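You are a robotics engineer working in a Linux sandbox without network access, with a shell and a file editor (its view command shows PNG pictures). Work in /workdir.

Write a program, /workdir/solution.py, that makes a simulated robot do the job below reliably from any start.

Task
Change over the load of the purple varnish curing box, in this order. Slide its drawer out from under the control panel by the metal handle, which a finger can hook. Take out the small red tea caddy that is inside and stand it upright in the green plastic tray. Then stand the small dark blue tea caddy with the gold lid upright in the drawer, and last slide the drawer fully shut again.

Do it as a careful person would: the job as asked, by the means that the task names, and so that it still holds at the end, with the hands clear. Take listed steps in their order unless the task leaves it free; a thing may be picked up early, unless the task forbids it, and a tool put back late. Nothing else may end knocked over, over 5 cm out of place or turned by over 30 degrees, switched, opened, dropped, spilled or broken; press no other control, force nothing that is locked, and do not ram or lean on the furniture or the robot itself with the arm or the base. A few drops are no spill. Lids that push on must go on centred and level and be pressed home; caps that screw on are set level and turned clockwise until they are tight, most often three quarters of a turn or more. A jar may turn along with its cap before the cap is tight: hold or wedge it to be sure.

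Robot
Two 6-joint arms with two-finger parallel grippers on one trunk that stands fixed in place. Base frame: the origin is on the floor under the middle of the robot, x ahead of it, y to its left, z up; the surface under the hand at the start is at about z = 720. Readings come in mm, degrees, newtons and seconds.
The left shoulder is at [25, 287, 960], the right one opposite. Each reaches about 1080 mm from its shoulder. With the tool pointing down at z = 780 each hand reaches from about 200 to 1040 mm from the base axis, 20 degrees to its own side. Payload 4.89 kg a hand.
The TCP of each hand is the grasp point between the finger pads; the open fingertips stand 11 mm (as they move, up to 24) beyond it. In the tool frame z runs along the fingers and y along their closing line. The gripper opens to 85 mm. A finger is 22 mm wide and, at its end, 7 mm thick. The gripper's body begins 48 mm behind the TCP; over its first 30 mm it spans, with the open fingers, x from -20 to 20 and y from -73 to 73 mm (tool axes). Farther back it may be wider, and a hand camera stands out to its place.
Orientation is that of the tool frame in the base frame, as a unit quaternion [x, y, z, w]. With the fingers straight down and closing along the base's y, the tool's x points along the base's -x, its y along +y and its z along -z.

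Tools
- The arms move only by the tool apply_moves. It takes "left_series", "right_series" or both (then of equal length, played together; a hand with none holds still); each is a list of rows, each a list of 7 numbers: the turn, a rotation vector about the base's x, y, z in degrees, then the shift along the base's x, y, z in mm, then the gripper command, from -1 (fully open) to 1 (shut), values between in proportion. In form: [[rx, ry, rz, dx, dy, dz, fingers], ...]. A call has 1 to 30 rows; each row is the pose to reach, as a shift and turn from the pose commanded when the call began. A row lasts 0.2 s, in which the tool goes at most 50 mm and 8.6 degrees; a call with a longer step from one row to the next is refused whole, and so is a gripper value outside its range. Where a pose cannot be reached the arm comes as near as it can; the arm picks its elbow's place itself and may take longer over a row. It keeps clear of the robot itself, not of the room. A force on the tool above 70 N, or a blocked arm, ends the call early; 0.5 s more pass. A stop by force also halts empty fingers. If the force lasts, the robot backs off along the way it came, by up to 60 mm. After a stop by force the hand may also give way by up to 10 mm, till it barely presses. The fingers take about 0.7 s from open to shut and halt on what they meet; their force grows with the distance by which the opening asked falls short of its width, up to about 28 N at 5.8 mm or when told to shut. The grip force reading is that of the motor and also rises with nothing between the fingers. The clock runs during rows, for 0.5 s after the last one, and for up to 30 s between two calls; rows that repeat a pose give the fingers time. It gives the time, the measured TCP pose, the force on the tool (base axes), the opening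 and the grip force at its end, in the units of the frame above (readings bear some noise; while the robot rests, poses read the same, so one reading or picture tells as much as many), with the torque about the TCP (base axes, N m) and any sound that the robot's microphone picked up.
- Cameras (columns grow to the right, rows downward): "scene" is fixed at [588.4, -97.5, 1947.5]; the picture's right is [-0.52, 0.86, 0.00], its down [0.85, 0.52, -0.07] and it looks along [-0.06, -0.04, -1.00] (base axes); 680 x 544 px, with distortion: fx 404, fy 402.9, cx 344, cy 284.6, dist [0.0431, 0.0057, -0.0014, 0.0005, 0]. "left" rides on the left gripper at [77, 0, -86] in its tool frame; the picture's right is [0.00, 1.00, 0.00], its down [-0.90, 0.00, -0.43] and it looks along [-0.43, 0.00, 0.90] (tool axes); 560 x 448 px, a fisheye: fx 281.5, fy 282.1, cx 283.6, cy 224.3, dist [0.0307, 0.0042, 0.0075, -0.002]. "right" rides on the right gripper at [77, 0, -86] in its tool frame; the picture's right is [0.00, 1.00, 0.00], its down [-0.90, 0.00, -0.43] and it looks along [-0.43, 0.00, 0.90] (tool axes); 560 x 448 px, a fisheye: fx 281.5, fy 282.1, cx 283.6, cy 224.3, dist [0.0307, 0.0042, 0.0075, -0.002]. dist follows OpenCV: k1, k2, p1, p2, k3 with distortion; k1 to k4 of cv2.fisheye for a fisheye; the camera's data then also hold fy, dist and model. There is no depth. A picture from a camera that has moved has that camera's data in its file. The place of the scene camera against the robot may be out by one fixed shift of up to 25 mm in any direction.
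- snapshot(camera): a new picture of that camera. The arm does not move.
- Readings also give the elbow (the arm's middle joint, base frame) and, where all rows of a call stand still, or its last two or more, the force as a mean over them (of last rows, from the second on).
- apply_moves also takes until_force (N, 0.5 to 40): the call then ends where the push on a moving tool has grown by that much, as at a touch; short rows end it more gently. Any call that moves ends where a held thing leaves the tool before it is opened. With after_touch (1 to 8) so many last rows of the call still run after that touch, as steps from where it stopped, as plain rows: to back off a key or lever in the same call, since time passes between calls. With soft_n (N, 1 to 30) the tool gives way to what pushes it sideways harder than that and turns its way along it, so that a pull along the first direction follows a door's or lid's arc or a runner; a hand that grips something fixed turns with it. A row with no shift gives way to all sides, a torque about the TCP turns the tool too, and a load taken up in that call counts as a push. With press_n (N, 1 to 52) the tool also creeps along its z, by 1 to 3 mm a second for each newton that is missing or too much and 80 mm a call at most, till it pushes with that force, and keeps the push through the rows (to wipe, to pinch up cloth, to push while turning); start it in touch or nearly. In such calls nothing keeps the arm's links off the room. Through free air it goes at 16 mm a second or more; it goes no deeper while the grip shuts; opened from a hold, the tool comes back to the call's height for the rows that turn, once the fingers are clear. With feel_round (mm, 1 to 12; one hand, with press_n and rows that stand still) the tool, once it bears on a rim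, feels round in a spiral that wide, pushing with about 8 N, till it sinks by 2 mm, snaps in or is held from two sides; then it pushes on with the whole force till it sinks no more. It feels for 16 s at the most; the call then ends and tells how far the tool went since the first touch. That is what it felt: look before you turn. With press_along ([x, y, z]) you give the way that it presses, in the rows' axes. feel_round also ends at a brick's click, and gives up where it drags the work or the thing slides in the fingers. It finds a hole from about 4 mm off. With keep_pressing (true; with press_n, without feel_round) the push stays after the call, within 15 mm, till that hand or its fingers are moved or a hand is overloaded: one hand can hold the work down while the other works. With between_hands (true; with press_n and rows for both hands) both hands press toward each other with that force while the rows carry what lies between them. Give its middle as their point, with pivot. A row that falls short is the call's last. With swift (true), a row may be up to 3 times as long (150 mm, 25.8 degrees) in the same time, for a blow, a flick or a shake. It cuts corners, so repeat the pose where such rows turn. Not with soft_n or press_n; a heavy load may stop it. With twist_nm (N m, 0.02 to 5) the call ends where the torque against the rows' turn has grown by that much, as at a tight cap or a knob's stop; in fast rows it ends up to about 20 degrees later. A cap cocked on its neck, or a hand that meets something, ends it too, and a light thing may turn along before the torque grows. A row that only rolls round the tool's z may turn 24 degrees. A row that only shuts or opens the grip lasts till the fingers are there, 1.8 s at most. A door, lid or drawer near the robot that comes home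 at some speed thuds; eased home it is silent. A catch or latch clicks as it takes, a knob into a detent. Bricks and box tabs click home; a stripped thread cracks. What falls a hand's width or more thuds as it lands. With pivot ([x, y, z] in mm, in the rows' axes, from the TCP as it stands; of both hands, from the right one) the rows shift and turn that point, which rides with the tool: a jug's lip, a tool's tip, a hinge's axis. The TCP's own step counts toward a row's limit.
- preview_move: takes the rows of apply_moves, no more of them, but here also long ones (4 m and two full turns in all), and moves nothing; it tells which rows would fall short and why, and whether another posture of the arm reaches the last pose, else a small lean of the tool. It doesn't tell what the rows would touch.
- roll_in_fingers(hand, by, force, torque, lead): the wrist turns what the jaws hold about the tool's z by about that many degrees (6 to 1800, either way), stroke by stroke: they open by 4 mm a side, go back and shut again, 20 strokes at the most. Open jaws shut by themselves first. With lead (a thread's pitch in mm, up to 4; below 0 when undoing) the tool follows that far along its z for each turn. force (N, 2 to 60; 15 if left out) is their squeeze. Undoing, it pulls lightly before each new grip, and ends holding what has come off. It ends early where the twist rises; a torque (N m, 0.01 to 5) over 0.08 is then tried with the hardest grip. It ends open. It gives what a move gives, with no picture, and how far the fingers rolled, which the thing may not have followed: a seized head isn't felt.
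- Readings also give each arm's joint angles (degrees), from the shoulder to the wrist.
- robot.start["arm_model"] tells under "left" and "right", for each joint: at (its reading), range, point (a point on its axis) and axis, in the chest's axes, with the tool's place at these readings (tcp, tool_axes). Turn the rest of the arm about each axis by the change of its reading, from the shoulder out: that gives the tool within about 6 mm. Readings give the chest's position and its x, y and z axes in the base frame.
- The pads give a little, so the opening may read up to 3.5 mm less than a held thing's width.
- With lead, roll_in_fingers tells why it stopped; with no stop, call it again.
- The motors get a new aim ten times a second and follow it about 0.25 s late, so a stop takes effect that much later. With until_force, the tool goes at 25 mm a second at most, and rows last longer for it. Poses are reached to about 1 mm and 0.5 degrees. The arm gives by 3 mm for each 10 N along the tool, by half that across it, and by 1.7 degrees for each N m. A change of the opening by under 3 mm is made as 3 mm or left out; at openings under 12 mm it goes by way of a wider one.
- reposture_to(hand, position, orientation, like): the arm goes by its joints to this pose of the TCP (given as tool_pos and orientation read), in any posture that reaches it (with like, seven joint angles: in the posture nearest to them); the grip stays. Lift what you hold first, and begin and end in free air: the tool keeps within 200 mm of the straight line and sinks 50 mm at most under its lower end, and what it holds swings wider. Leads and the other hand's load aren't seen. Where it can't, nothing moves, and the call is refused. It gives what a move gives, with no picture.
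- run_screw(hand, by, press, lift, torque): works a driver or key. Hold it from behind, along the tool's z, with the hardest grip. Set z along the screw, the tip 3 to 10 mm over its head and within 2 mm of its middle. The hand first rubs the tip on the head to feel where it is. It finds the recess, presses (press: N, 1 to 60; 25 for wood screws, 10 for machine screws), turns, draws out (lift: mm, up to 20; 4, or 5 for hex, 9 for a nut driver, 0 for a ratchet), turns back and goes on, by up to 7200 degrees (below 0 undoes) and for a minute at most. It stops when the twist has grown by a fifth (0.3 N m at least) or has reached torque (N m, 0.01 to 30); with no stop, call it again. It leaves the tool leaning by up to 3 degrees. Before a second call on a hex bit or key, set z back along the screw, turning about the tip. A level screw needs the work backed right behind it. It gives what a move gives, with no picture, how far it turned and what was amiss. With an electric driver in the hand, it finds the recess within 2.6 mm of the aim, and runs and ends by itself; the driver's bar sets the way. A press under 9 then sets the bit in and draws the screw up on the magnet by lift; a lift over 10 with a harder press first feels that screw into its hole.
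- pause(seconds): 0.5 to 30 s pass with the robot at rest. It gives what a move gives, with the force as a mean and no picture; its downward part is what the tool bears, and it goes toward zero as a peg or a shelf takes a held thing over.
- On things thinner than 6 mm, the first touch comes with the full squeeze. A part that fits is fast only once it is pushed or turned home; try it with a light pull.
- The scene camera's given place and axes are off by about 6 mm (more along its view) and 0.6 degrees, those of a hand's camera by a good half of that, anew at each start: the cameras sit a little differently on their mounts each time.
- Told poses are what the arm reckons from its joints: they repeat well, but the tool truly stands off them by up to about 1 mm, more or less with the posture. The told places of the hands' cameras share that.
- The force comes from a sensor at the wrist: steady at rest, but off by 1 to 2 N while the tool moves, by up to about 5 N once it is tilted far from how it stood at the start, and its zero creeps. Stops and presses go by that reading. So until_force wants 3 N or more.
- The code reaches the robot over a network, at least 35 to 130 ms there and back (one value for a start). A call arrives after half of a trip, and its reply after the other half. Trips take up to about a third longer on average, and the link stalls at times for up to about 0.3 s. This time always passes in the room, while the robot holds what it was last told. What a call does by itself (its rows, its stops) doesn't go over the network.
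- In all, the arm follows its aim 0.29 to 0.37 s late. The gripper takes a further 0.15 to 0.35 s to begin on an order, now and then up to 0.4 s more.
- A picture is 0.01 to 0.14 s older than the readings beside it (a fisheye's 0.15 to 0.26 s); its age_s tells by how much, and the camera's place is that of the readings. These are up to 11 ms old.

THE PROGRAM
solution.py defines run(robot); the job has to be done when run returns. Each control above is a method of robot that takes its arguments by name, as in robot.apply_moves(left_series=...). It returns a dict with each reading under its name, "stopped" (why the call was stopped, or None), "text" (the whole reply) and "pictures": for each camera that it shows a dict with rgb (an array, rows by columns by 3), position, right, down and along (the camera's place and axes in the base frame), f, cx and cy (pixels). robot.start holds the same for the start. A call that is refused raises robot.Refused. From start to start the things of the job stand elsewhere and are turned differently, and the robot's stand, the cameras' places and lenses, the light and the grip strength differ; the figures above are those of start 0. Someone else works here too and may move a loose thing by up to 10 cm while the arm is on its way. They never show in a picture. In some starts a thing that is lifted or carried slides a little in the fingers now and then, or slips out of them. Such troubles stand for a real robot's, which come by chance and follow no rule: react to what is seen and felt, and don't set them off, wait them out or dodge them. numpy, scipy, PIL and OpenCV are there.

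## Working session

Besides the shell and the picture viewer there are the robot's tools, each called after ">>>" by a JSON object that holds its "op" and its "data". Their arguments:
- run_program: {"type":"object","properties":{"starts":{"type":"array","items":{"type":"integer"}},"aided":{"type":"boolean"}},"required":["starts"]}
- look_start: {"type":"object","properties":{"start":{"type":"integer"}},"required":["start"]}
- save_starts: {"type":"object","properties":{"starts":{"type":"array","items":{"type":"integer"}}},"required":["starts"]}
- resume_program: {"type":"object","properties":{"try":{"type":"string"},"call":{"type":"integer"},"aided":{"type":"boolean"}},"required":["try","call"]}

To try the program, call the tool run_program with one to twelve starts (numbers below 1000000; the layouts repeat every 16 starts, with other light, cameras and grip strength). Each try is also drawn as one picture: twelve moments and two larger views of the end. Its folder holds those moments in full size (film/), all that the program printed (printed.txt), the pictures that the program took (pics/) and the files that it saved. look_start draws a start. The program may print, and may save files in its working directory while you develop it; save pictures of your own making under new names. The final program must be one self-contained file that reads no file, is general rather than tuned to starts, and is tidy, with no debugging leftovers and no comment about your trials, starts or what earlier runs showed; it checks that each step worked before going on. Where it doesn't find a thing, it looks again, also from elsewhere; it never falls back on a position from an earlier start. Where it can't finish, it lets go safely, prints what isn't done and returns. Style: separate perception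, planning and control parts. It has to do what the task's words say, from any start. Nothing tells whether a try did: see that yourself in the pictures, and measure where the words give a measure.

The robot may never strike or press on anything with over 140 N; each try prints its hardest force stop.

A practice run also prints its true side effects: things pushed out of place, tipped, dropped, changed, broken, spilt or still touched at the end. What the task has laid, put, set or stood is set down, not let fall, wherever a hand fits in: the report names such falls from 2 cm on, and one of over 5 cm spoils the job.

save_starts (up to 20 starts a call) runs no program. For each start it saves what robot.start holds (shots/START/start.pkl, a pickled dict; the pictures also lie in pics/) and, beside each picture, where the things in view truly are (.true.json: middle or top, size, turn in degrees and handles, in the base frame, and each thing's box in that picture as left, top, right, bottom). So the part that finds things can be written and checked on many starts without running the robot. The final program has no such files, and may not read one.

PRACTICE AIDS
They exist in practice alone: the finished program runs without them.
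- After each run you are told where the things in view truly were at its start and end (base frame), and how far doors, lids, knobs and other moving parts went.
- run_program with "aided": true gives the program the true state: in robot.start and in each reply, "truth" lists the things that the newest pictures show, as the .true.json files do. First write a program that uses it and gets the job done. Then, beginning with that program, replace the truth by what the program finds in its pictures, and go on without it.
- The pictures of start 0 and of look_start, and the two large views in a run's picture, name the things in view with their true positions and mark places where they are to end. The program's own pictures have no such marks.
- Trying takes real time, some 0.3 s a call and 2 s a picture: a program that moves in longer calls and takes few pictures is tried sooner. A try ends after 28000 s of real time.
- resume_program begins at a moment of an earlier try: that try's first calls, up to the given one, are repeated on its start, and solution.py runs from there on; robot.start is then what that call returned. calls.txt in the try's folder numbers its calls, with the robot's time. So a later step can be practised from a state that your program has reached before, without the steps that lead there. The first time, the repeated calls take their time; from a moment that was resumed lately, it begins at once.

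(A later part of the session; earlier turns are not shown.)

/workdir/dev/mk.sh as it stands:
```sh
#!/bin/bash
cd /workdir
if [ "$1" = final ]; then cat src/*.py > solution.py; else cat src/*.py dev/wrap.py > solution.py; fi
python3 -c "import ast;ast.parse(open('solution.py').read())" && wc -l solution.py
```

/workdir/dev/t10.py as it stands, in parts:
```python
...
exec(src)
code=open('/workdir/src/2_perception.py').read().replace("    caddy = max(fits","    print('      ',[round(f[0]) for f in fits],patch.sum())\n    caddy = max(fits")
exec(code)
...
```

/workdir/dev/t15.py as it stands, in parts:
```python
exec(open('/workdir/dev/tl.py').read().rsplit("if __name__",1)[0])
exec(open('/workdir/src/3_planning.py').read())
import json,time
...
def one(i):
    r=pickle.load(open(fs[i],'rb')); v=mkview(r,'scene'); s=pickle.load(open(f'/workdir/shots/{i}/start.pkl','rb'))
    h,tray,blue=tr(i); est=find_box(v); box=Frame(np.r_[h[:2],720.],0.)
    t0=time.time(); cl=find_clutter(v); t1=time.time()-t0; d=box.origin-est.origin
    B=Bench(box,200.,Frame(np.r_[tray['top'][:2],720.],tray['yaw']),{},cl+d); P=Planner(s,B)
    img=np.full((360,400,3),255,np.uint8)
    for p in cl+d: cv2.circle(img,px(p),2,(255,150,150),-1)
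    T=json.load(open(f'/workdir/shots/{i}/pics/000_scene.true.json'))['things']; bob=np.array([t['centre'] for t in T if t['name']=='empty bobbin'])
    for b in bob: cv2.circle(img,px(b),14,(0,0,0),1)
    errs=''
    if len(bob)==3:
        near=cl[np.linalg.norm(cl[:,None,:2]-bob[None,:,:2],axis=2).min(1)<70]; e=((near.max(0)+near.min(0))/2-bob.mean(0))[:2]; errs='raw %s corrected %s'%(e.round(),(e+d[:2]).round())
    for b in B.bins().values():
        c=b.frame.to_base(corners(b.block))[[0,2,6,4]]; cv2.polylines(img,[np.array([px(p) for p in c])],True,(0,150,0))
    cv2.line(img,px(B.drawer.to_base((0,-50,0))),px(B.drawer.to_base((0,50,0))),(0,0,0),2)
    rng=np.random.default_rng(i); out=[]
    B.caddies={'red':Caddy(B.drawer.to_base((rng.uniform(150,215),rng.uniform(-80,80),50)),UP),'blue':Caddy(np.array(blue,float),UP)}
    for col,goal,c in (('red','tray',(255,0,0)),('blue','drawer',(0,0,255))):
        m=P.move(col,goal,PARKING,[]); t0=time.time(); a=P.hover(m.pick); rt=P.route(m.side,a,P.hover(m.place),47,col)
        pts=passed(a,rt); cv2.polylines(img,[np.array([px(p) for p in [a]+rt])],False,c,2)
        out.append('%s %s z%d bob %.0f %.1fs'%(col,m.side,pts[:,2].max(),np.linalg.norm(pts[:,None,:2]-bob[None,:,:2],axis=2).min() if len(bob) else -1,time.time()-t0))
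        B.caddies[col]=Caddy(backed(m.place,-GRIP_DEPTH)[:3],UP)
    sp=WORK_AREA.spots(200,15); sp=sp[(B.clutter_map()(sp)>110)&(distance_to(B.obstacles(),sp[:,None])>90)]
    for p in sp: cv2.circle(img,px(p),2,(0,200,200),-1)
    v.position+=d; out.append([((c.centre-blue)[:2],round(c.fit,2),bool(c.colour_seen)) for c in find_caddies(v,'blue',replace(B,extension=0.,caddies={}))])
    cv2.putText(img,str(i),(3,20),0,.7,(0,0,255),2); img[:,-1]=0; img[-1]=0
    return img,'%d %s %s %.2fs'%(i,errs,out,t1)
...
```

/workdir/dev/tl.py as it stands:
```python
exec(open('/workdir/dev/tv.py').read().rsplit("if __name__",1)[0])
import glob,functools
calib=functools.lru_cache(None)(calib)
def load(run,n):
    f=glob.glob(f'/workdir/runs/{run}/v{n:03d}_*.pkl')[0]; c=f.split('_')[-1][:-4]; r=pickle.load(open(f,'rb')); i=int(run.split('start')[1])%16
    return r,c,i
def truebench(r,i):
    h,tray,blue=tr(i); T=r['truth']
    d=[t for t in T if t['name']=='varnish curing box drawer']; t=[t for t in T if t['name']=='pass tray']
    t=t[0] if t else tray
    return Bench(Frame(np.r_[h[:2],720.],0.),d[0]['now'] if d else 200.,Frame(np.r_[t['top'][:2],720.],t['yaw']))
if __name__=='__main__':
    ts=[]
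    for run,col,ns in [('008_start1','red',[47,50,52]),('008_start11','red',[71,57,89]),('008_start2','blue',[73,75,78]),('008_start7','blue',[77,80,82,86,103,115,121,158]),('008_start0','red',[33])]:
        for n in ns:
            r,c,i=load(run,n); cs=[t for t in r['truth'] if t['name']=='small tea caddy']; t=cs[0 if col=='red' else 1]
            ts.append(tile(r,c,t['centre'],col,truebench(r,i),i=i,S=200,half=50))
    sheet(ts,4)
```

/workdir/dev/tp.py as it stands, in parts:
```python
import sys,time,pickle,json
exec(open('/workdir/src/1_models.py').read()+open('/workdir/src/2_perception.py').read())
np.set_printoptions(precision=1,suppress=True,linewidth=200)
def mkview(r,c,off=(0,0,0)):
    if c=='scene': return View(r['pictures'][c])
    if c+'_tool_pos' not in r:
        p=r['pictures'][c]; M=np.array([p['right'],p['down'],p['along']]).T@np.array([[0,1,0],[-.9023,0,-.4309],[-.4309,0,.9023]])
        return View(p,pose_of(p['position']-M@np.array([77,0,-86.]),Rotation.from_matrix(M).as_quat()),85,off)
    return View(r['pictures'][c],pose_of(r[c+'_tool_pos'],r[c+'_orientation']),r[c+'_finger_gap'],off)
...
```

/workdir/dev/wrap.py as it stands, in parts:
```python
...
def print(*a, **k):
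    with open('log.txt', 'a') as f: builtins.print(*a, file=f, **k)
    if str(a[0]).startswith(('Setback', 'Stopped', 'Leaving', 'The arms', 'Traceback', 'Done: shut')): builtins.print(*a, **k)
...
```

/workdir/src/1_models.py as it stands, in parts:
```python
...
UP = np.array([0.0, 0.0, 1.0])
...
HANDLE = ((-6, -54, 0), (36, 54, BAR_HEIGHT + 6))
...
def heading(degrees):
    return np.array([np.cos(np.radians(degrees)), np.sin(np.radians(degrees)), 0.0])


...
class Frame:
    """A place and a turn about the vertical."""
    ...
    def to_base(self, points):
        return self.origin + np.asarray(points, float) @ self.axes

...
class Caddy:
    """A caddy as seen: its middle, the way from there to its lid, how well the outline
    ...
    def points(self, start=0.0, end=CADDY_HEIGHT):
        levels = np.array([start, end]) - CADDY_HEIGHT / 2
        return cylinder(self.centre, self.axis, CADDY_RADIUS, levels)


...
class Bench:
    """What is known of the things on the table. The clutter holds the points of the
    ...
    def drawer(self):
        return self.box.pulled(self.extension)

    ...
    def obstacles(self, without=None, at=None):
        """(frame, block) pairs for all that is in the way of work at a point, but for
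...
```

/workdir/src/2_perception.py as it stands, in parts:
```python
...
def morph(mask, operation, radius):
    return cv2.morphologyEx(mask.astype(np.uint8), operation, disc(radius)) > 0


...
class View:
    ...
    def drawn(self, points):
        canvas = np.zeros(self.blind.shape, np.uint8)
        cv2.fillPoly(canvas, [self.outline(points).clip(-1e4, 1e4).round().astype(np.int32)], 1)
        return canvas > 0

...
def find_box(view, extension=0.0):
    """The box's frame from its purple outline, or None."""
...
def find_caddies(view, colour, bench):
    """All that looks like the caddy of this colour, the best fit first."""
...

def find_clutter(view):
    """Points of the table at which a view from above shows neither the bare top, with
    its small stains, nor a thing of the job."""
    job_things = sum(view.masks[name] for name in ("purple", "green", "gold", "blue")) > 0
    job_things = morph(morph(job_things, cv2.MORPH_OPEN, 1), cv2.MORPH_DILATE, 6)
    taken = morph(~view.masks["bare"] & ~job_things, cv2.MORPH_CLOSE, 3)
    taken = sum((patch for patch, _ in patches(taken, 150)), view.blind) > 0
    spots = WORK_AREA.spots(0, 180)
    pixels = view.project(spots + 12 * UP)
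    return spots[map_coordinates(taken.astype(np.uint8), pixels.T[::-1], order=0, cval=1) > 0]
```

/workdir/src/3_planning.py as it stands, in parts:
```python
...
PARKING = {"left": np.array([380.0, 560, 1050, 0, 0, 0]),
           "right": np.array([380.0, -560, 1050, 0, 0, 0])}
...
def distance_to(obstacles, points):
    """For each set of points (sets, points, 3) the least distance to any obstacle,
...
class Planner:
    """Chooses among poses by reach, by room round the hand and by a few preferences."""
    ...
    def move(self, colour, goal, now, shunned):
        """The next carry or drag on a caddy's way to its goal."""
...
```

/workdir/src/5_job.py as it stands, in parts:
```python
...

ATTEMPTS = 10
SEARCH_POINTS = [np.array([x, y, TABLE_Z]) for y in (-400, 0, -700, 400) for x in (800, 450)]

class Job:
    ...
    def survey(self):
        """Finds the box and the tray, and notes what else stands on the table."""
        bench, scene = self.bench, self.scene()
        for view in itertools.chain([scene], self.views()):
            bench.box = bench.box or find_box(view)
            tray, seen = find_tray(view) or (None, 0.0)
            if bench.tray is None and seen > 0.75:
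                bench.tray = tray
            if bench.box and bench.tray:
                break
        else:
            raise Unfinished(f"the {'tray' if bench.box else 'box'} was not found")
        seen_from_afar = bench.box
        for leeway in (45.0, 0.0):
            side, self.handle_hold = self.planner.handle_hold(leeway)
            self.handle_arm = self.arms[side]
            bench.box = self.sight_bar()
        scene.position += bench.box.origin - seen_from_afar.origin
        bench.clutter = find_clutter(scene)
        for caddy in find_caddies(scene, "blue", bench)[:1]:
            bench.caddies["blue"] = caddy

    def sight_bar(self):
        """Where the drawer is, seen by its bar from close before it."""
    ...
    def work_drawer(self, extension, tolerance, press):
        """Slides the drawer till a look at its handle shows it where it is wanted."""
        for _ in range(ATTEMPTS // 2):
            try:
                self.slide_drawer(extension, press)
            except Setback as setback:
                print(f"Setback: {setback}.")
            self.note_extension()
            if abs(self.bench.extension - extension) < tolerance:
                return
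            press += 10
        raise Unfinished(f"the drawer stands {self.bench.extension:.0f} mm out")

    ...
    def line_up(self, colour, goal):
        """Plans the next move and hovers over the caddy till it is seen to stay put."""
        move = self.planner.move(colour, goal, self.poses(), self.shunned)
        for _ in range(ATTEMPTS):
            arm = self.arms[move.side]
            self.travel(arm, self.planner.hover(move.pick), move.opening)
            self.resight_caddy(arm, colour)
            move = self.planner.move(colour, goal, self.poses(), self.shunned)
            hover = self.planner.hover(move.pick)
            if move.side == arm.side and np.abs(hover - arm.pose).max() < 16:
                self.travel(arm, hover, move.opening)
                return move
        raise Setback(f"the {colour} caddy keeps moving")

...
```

View /workdir/dev/v.png

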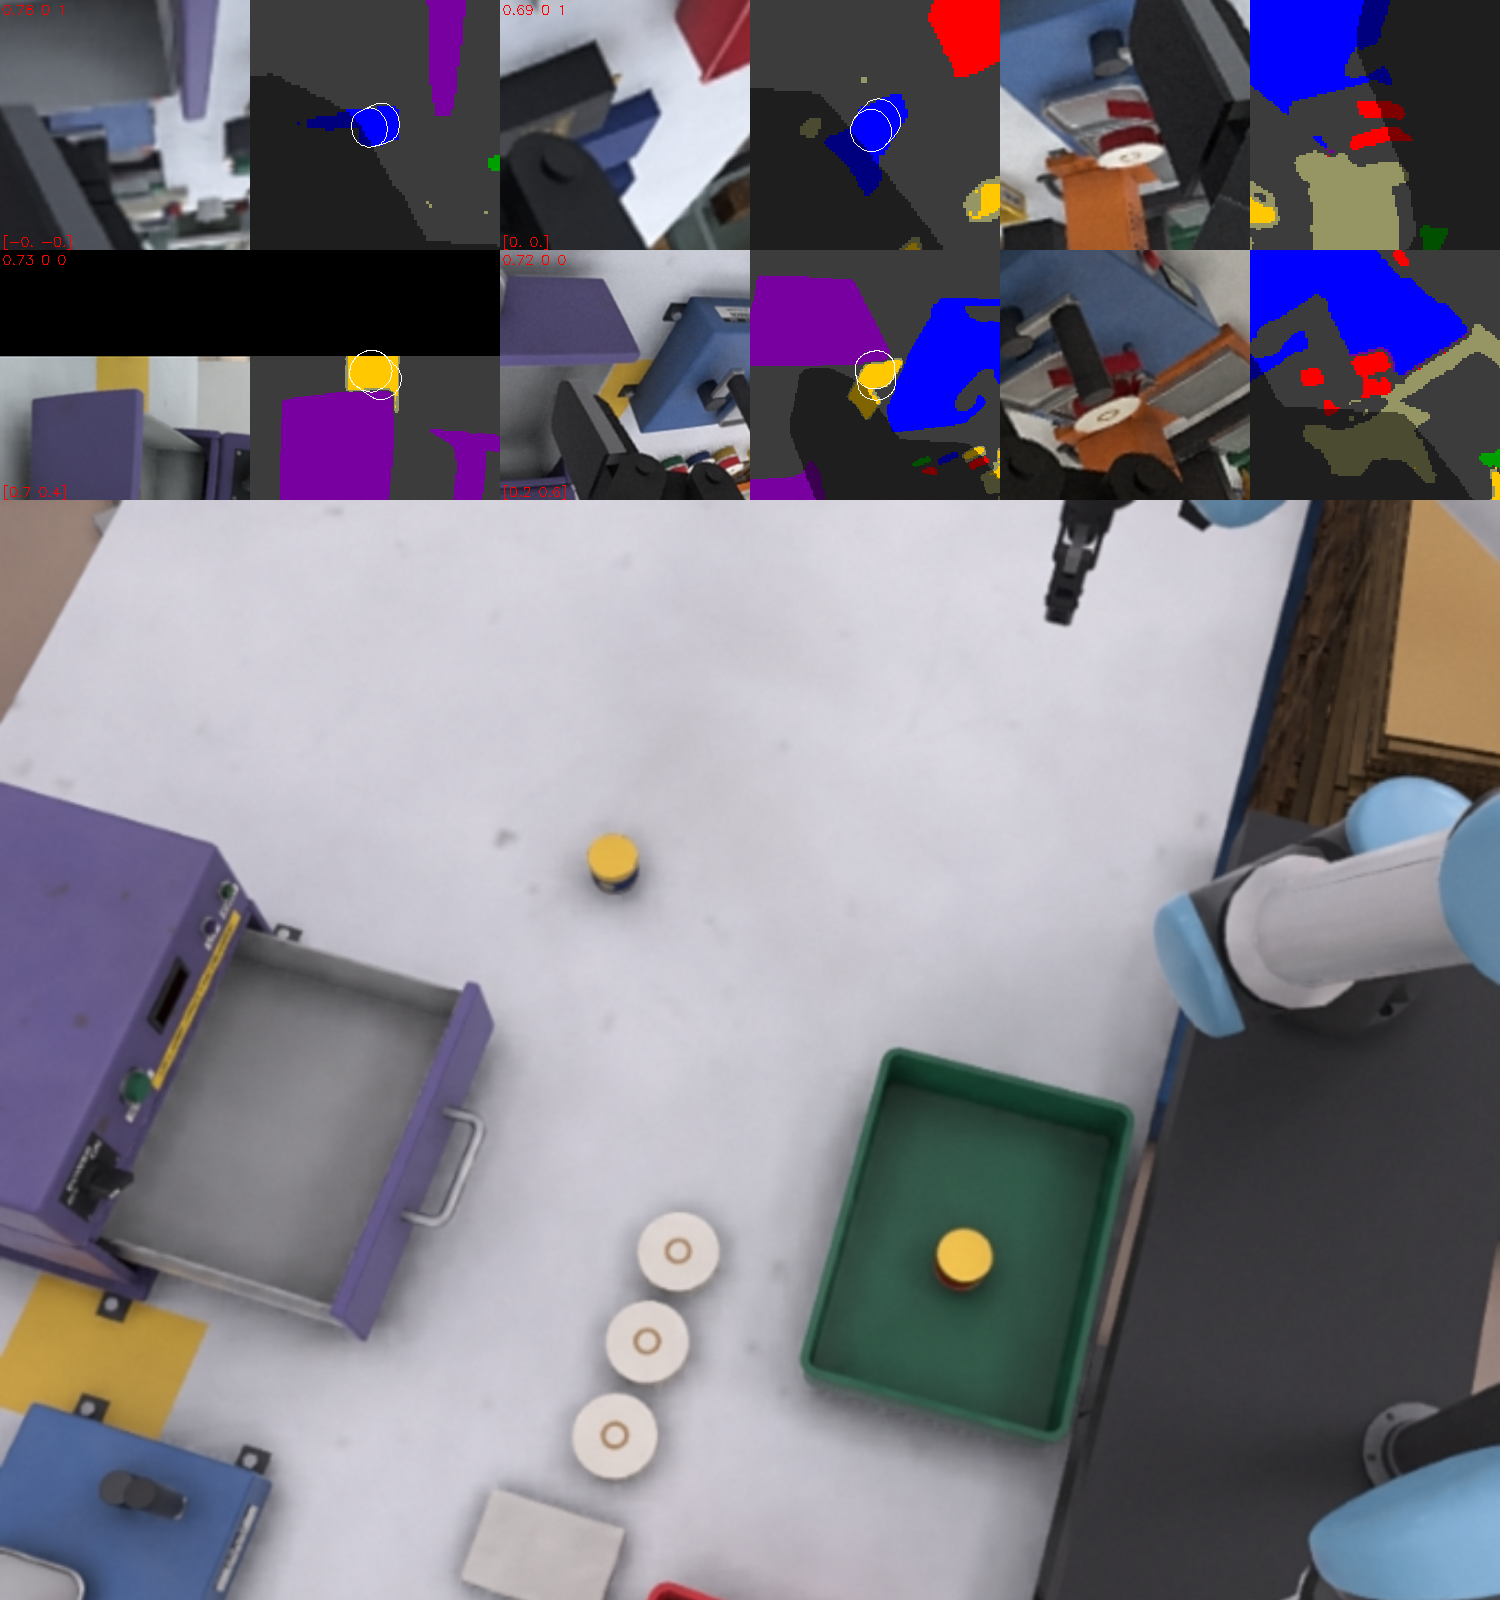

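```bash
cd /workdir && python3 - <<'EOF'
def sub(f, a, b):
    s=open(f).read(); assert s.count(a)==1,(f,a,s.count(a)); open(f,'w').write(s.replace(a,b))
M,P,L,C,J=['src/%s.py'%n for n in ('1_models','2_perception','3_planning','4_control','5_job')]
sub(P,'''def find_clutter(view):
    """Points of the table at which a view from above shows neither the bare top, with
    its small stains, nor a thing of the job."""
    job_things = sum(view.masks[name] for name in ("purple", "green", "gold", "blue")) > 0
    job_things = morph(morph(job_things, cv2.MORPH_OPEN, 1), cv2.MORPH_DILATE, 6)
''','''def find_clutter(view, caddies):
    """Points of the table at which a view from above shows neither the bare top, with
    its small stains, nor the box, the tray or one of the caddies."""
    job_things = morph(view.masks["purple"] | view.masks["green"], cv2.MORPH_OPEN, 1)
    for caddy in caddies:
        job_things |= view.drawn(caddy.points())
    job_things = morph(job_things, cv2.MORPH_DILATE, 7)
''')
sub(J,'''        bench.clutter = find_clutter(scene)
        for caddy in find_caddies(scene, "blue", bench)[:1]:
            bench.caddies["blue"] = caddy
''','''        for caddy in find_caddies(scene, "blue", bench)[:1]:
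            bench.caddies["blue"] = caddy
        bench.clutter = find_clutter(scene, bench.caddies.values())
''')
EOF
dev/mk.sh final; sed -i "s/cl=find_clutter(v)/cl=find_clutter(v,find_caddies(v,'blue',Bench())[:1])/" dev/t15.py; python3 dev/t15.py | cut -c1-110
cat > dev/t17.py <<'EOF'
exec(open('/workdir/dev/tl.py').read().rsplit("if __name__",1)[0])
exec(open('/workdir/src/3_planning.py').read())
from multiprocessing import Pool
i=int(sys.argv[1]); kind=sys.argv[2]
f=sorted(glob.glob(f'/workdir/runs/0*start{i}/v00[2-5]_scene.pkl'))[-1]
v=mkview(pickle.load(open(f,'rb')),'scene'); s=pickle.load(open(f'/workdir/shots/{i}/start.pkl','rb'))
h,tray,blue=tr(i); box=Frame(np.r_[h[:2],720.],0.); v.position+=box.origin-find_box(v).origin
B=Bench(box,200.,Frame(np.r_[tray['top'][:2],720.],tray['yaw']),{},find_clutter(v,find_caddies(v,'blue',Bench())[:1])); P=Planner(s,B)
def one(uv):
    ax={'up':UP,'inv':-UP,'lie':heading(np.random.default_rng(abs(uv[0]*1000+uv[1])).uniform(0,360))}[kind]; c=Caddy(np.zeros(3),ax)
    p=B.drawer.to_base((*uv,c.half_height)); B.caddies={'red':Caddy(p,ax)}
    if distance_to([o for o in B.obstacles('red') if o[1]!=HANDLE],Caddy(p,ax).points()[None])[0]<-1: return '   '
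    log=''
    for n in range(3):
        try: m=P.move('red','tray',PARKING,[])
        except Setback: return (log+'X').ljust(3)
        if not isinstance(m,Drag): return (log+('c' if m.goal=='tray' else 's')).ljust(3)
        log+='d'; B.caddies={'red':Caddy(B.caddies['red'].centre+m.shift,ax)}
    return log
us=[215,150,75,40,10,-15,-40,-70]; vs=[215,185,150,110,80,40,0,-40,-80,-110,-150,-185,-215]
with Pool(2) as p: R=p.map(one,[(u,w) for u in us for w in vs],1)
print('     '+' '.join('%-4d'%w for w in vs))
for k,u in enumerate(us): print('%4d '%u+'  '.join(R[k*len(vs):(k+1)*len(vs)]))
EOF
time python3 dev/t17.py 1 up; time python3 dev/t17.py 1 lie
```

```text
1621 solution.py
0 raw [-13.  16.] corrected [-2. 12.] ['red left z900 bob 124 0.1s', 'blue right z900 bob 271 0.1s', [(array([
1 raw [2. 1.] corrected [-8. 12.] ['red left z900 bob 131 0.1s', 'blue right z900 bob 283 0.1s', [(array([-0.6
2 raw [-2.  6.] corrected [-7. 32.] ['red left z900 bob 127 0.1s', 'blue right z900 bob 241 0.1s', [(array([-9
3 raw [ 3. 11.] corrected [-4.  4.] ['red right z900 bob 123 0.1s', 'blue right z900 bob 320 0.1s', [(array([-
4 raw [-3. 16.] corrected [-1.  9.] ['red left z900 bob 113 0.1s', 'blue left z900 bob 259 0.4s', [(array([-2.
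5 raw [27. -1.] corrected [-8.  3.] ['red left z900 bob 94 0.1s', 'blue right z900 bob 183 0.1s', [(array([-12
6 raw [ 6. 11.] corrected [-10.  16.] ['red left z900 bob 123 0.1s', 'blue right z900 bob 255 0.1s', [(array([
7 raw [ 6. 16.] corrected [-6.  0.] ['red left z900 bob 130 0.2s', 'blue right z900 bob 312 0.1s', [(array([-9
8 raw [16. -3.] corrected [-9.  1.] ['red right z900 bob 116 0.1s', 'blue right z900 bob 189 0.1s', [(array([-
9 raw [-11.  -2.] corrected [-6. -4.] ['red left z900 bob 157 0.1s', 'blue right z900 bob 190 0.1s', [(array([
10 raw [-11.  -4.] corrected [-2. -7.] ['red right z900 bob 121 0.1s', 'blue right z900 bob 162 0.1s', [(array
11 raw [-22.  -4.] corrected [1. 1.] ['red left z900 bob 129 0.2s', 'blue right z900 bob 104 0.1s', [(array([ 
12 raw [12.  2.] corrected [-2. -0.] ['red left z900 bob 115 0.1s', 'blue right z900 bob 188 0.1s', [(array([1
13 raw [-20.   6.] corrected [-2. -1.] ['red left z900 bob 118 0.2s', 'blue right z900 bob 234 0.1s', [(array(
14 raw [ 8. 11.] corrected [-5. -4.] ['red left z900 bob 115 0.1s', 'blue right z900 bob 158 0.1s', [(array([ 
15 raw [-9.  1.] corrected [-3.  6.] ['red left z900 bob 103 0.2s', 'blue right z900 bob 191 0.1s', [(array([-
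     215  185  150  110  80   40   0    -40  -80  -110 -150 -185 -215
 215 c    c                                                 c    c  
 150 c    c                                                 c    c  
  75 c    c                                                 c    c  
  40 c    c                                                 c    c  
  10 c    c    c    c    dc   X    X    X    dc   c    c    c    c  
 -15 c    c    c    c    c    c    dc   c    c    c    c    c    c  
 -40 c    c    c    c    c    c    c    c    c    c    c    c    c  
 -70 c    c    c    c    c    c    c    c    c    c    c    c    c  
     215  185  150  110  80   40   0    -40  -80  -110 -150 -185 -215
 215 ds   ds                                                c    s  
 150 c    s                                                 ds   s  
  75 c    c                                                 c    s  
  40 c    s                                                 s    s  
  10 c    s              ds        X    X    ds        c    s    c  
 -15 s    c    c    s    s    dc   ds   c    dc   c    c    s    s  
 -40 s    s    c    s    s    s    c    s    s    c    s    c    c  
 -70 c    s    s    c    c    c    c    c    c    c    c    c    s  
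real	2m37.690s
user	4m46.083s
sys	0m20.402s

real	2m4.001s
user	3m59.977s
sys	0m3.031s
```

View /workdir/dev/v.png

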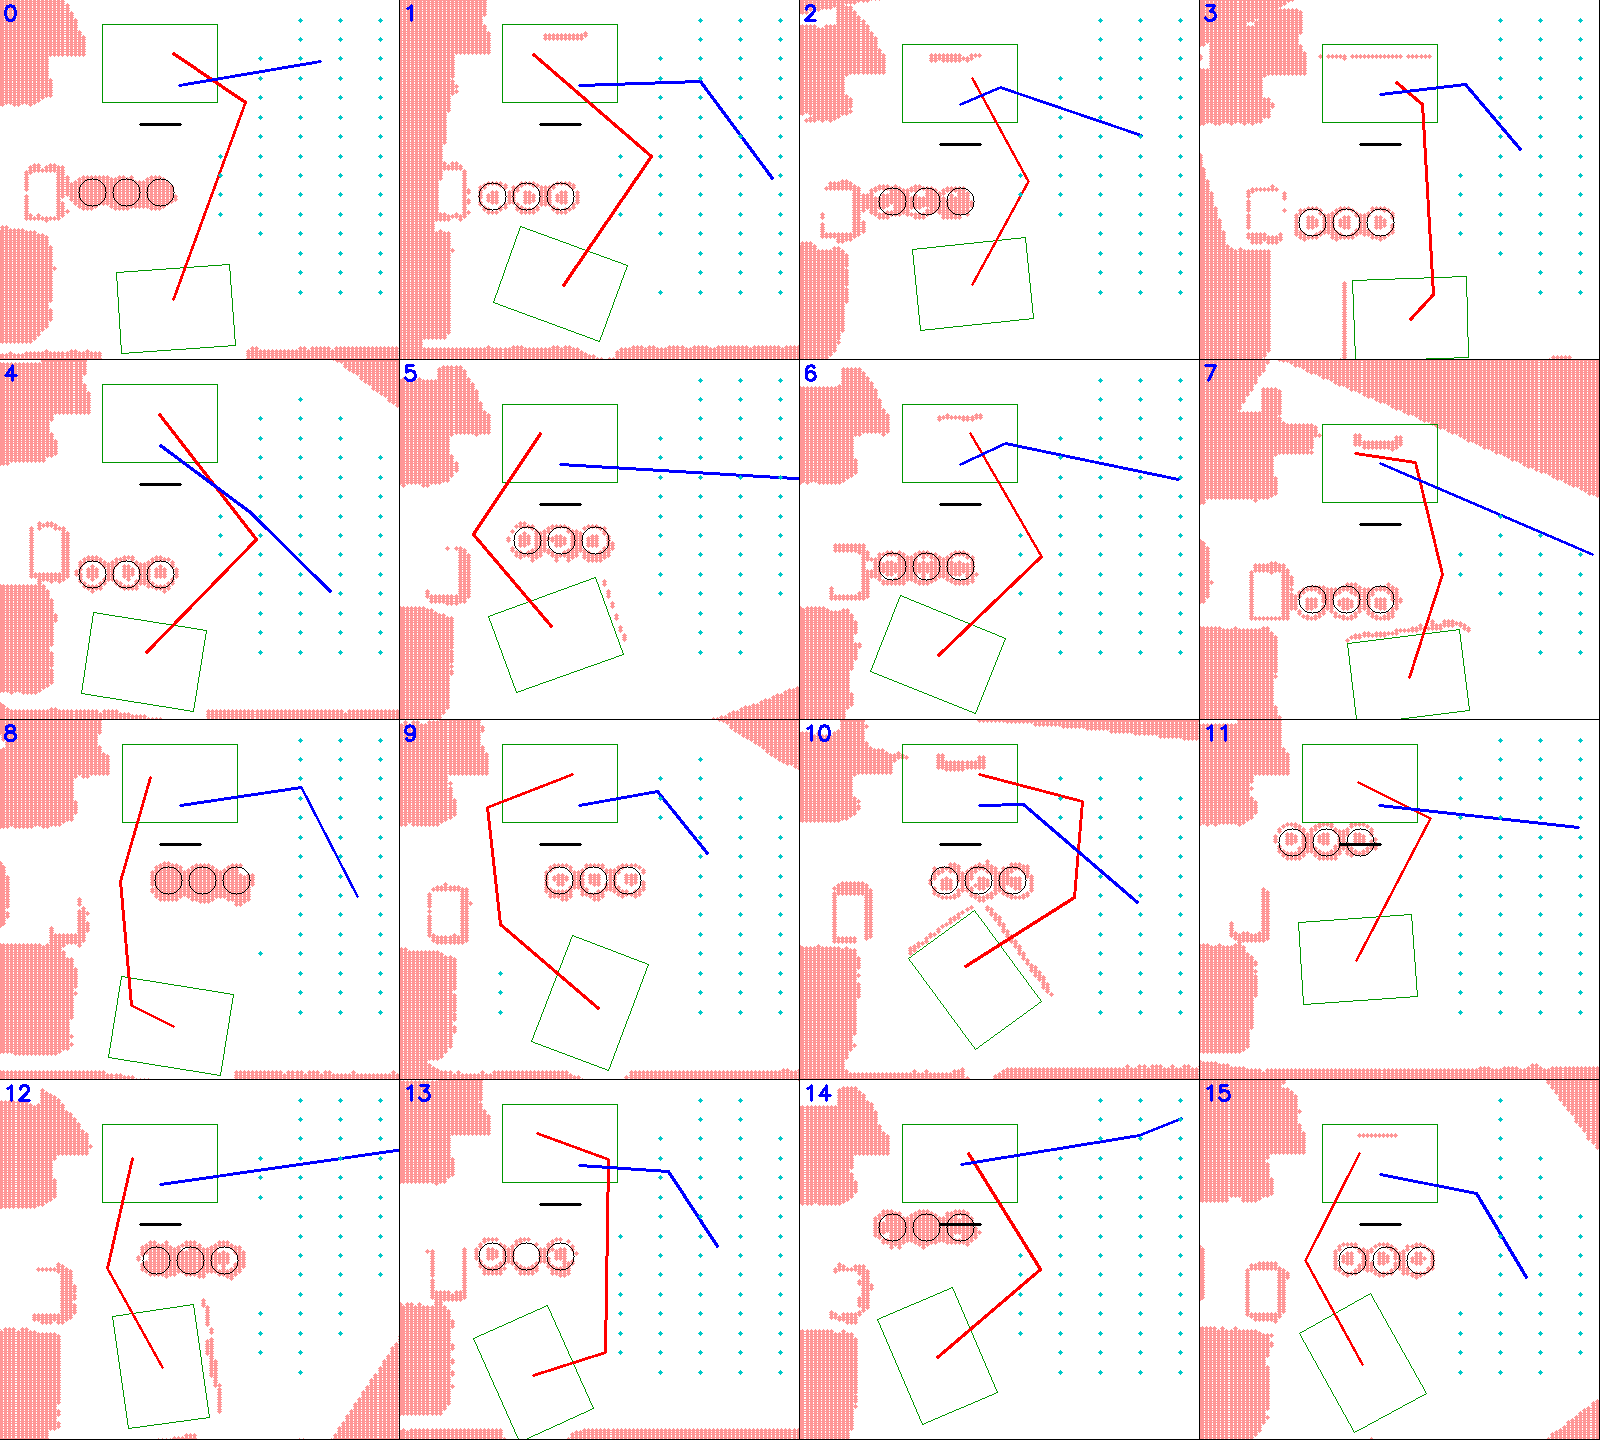

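```bash
cd /workdir && python3 - <<'EOF'
def sub(f, a, b):
    s=open(f).read(); assert s.count(a)==1,(f,a,s.count(a)); open(f,'w').write(s.replace(a,b))
J='src/5_job.py'
sub(J,"ATTEMPTS = 10\n","ATTEMPTS = 5        # at one step\nMOST_MOVES = 16     # with one caddy\n")
s=open(J).read().replace("range(ATTEMPTS // 2)","range(ATTEMPTS)"); open(J,'w').write(s)
sub(J,'''        for _ in range(ATTEMPTS):
            arm = self.arms[move.side]''','''        for _ in range(2 * ATTEMPTS):
            arm = self.arms[move.side]''')
sub(J,'''        for _ in range(ATTEMPTS):
            try:
                set_down''','''        for _ in range(MOST_MOVES):
            try:
                set_down''')
EOF
dev/mk.sh final; python3 -m pyflakes solution.py 2>&1 | head; awk 'length>100' solution.py; grep -n "ATTEMPTS\|MOST_MOVES" solution.py
```

```text
1622 solution.py
python3.13: No module named pyflakes
1267:ATTEMPTS = 5        # at one step
1268:MOST_MOVES = 16     # with one caddy
1459:        for _ in range(ATTEMPTS):
1482:        for _ in range(2 * ATTEMPTS):
1526:        for _ in range(ATTEMPTS):
1583:        for _ in range(MOST_MOVES):
```

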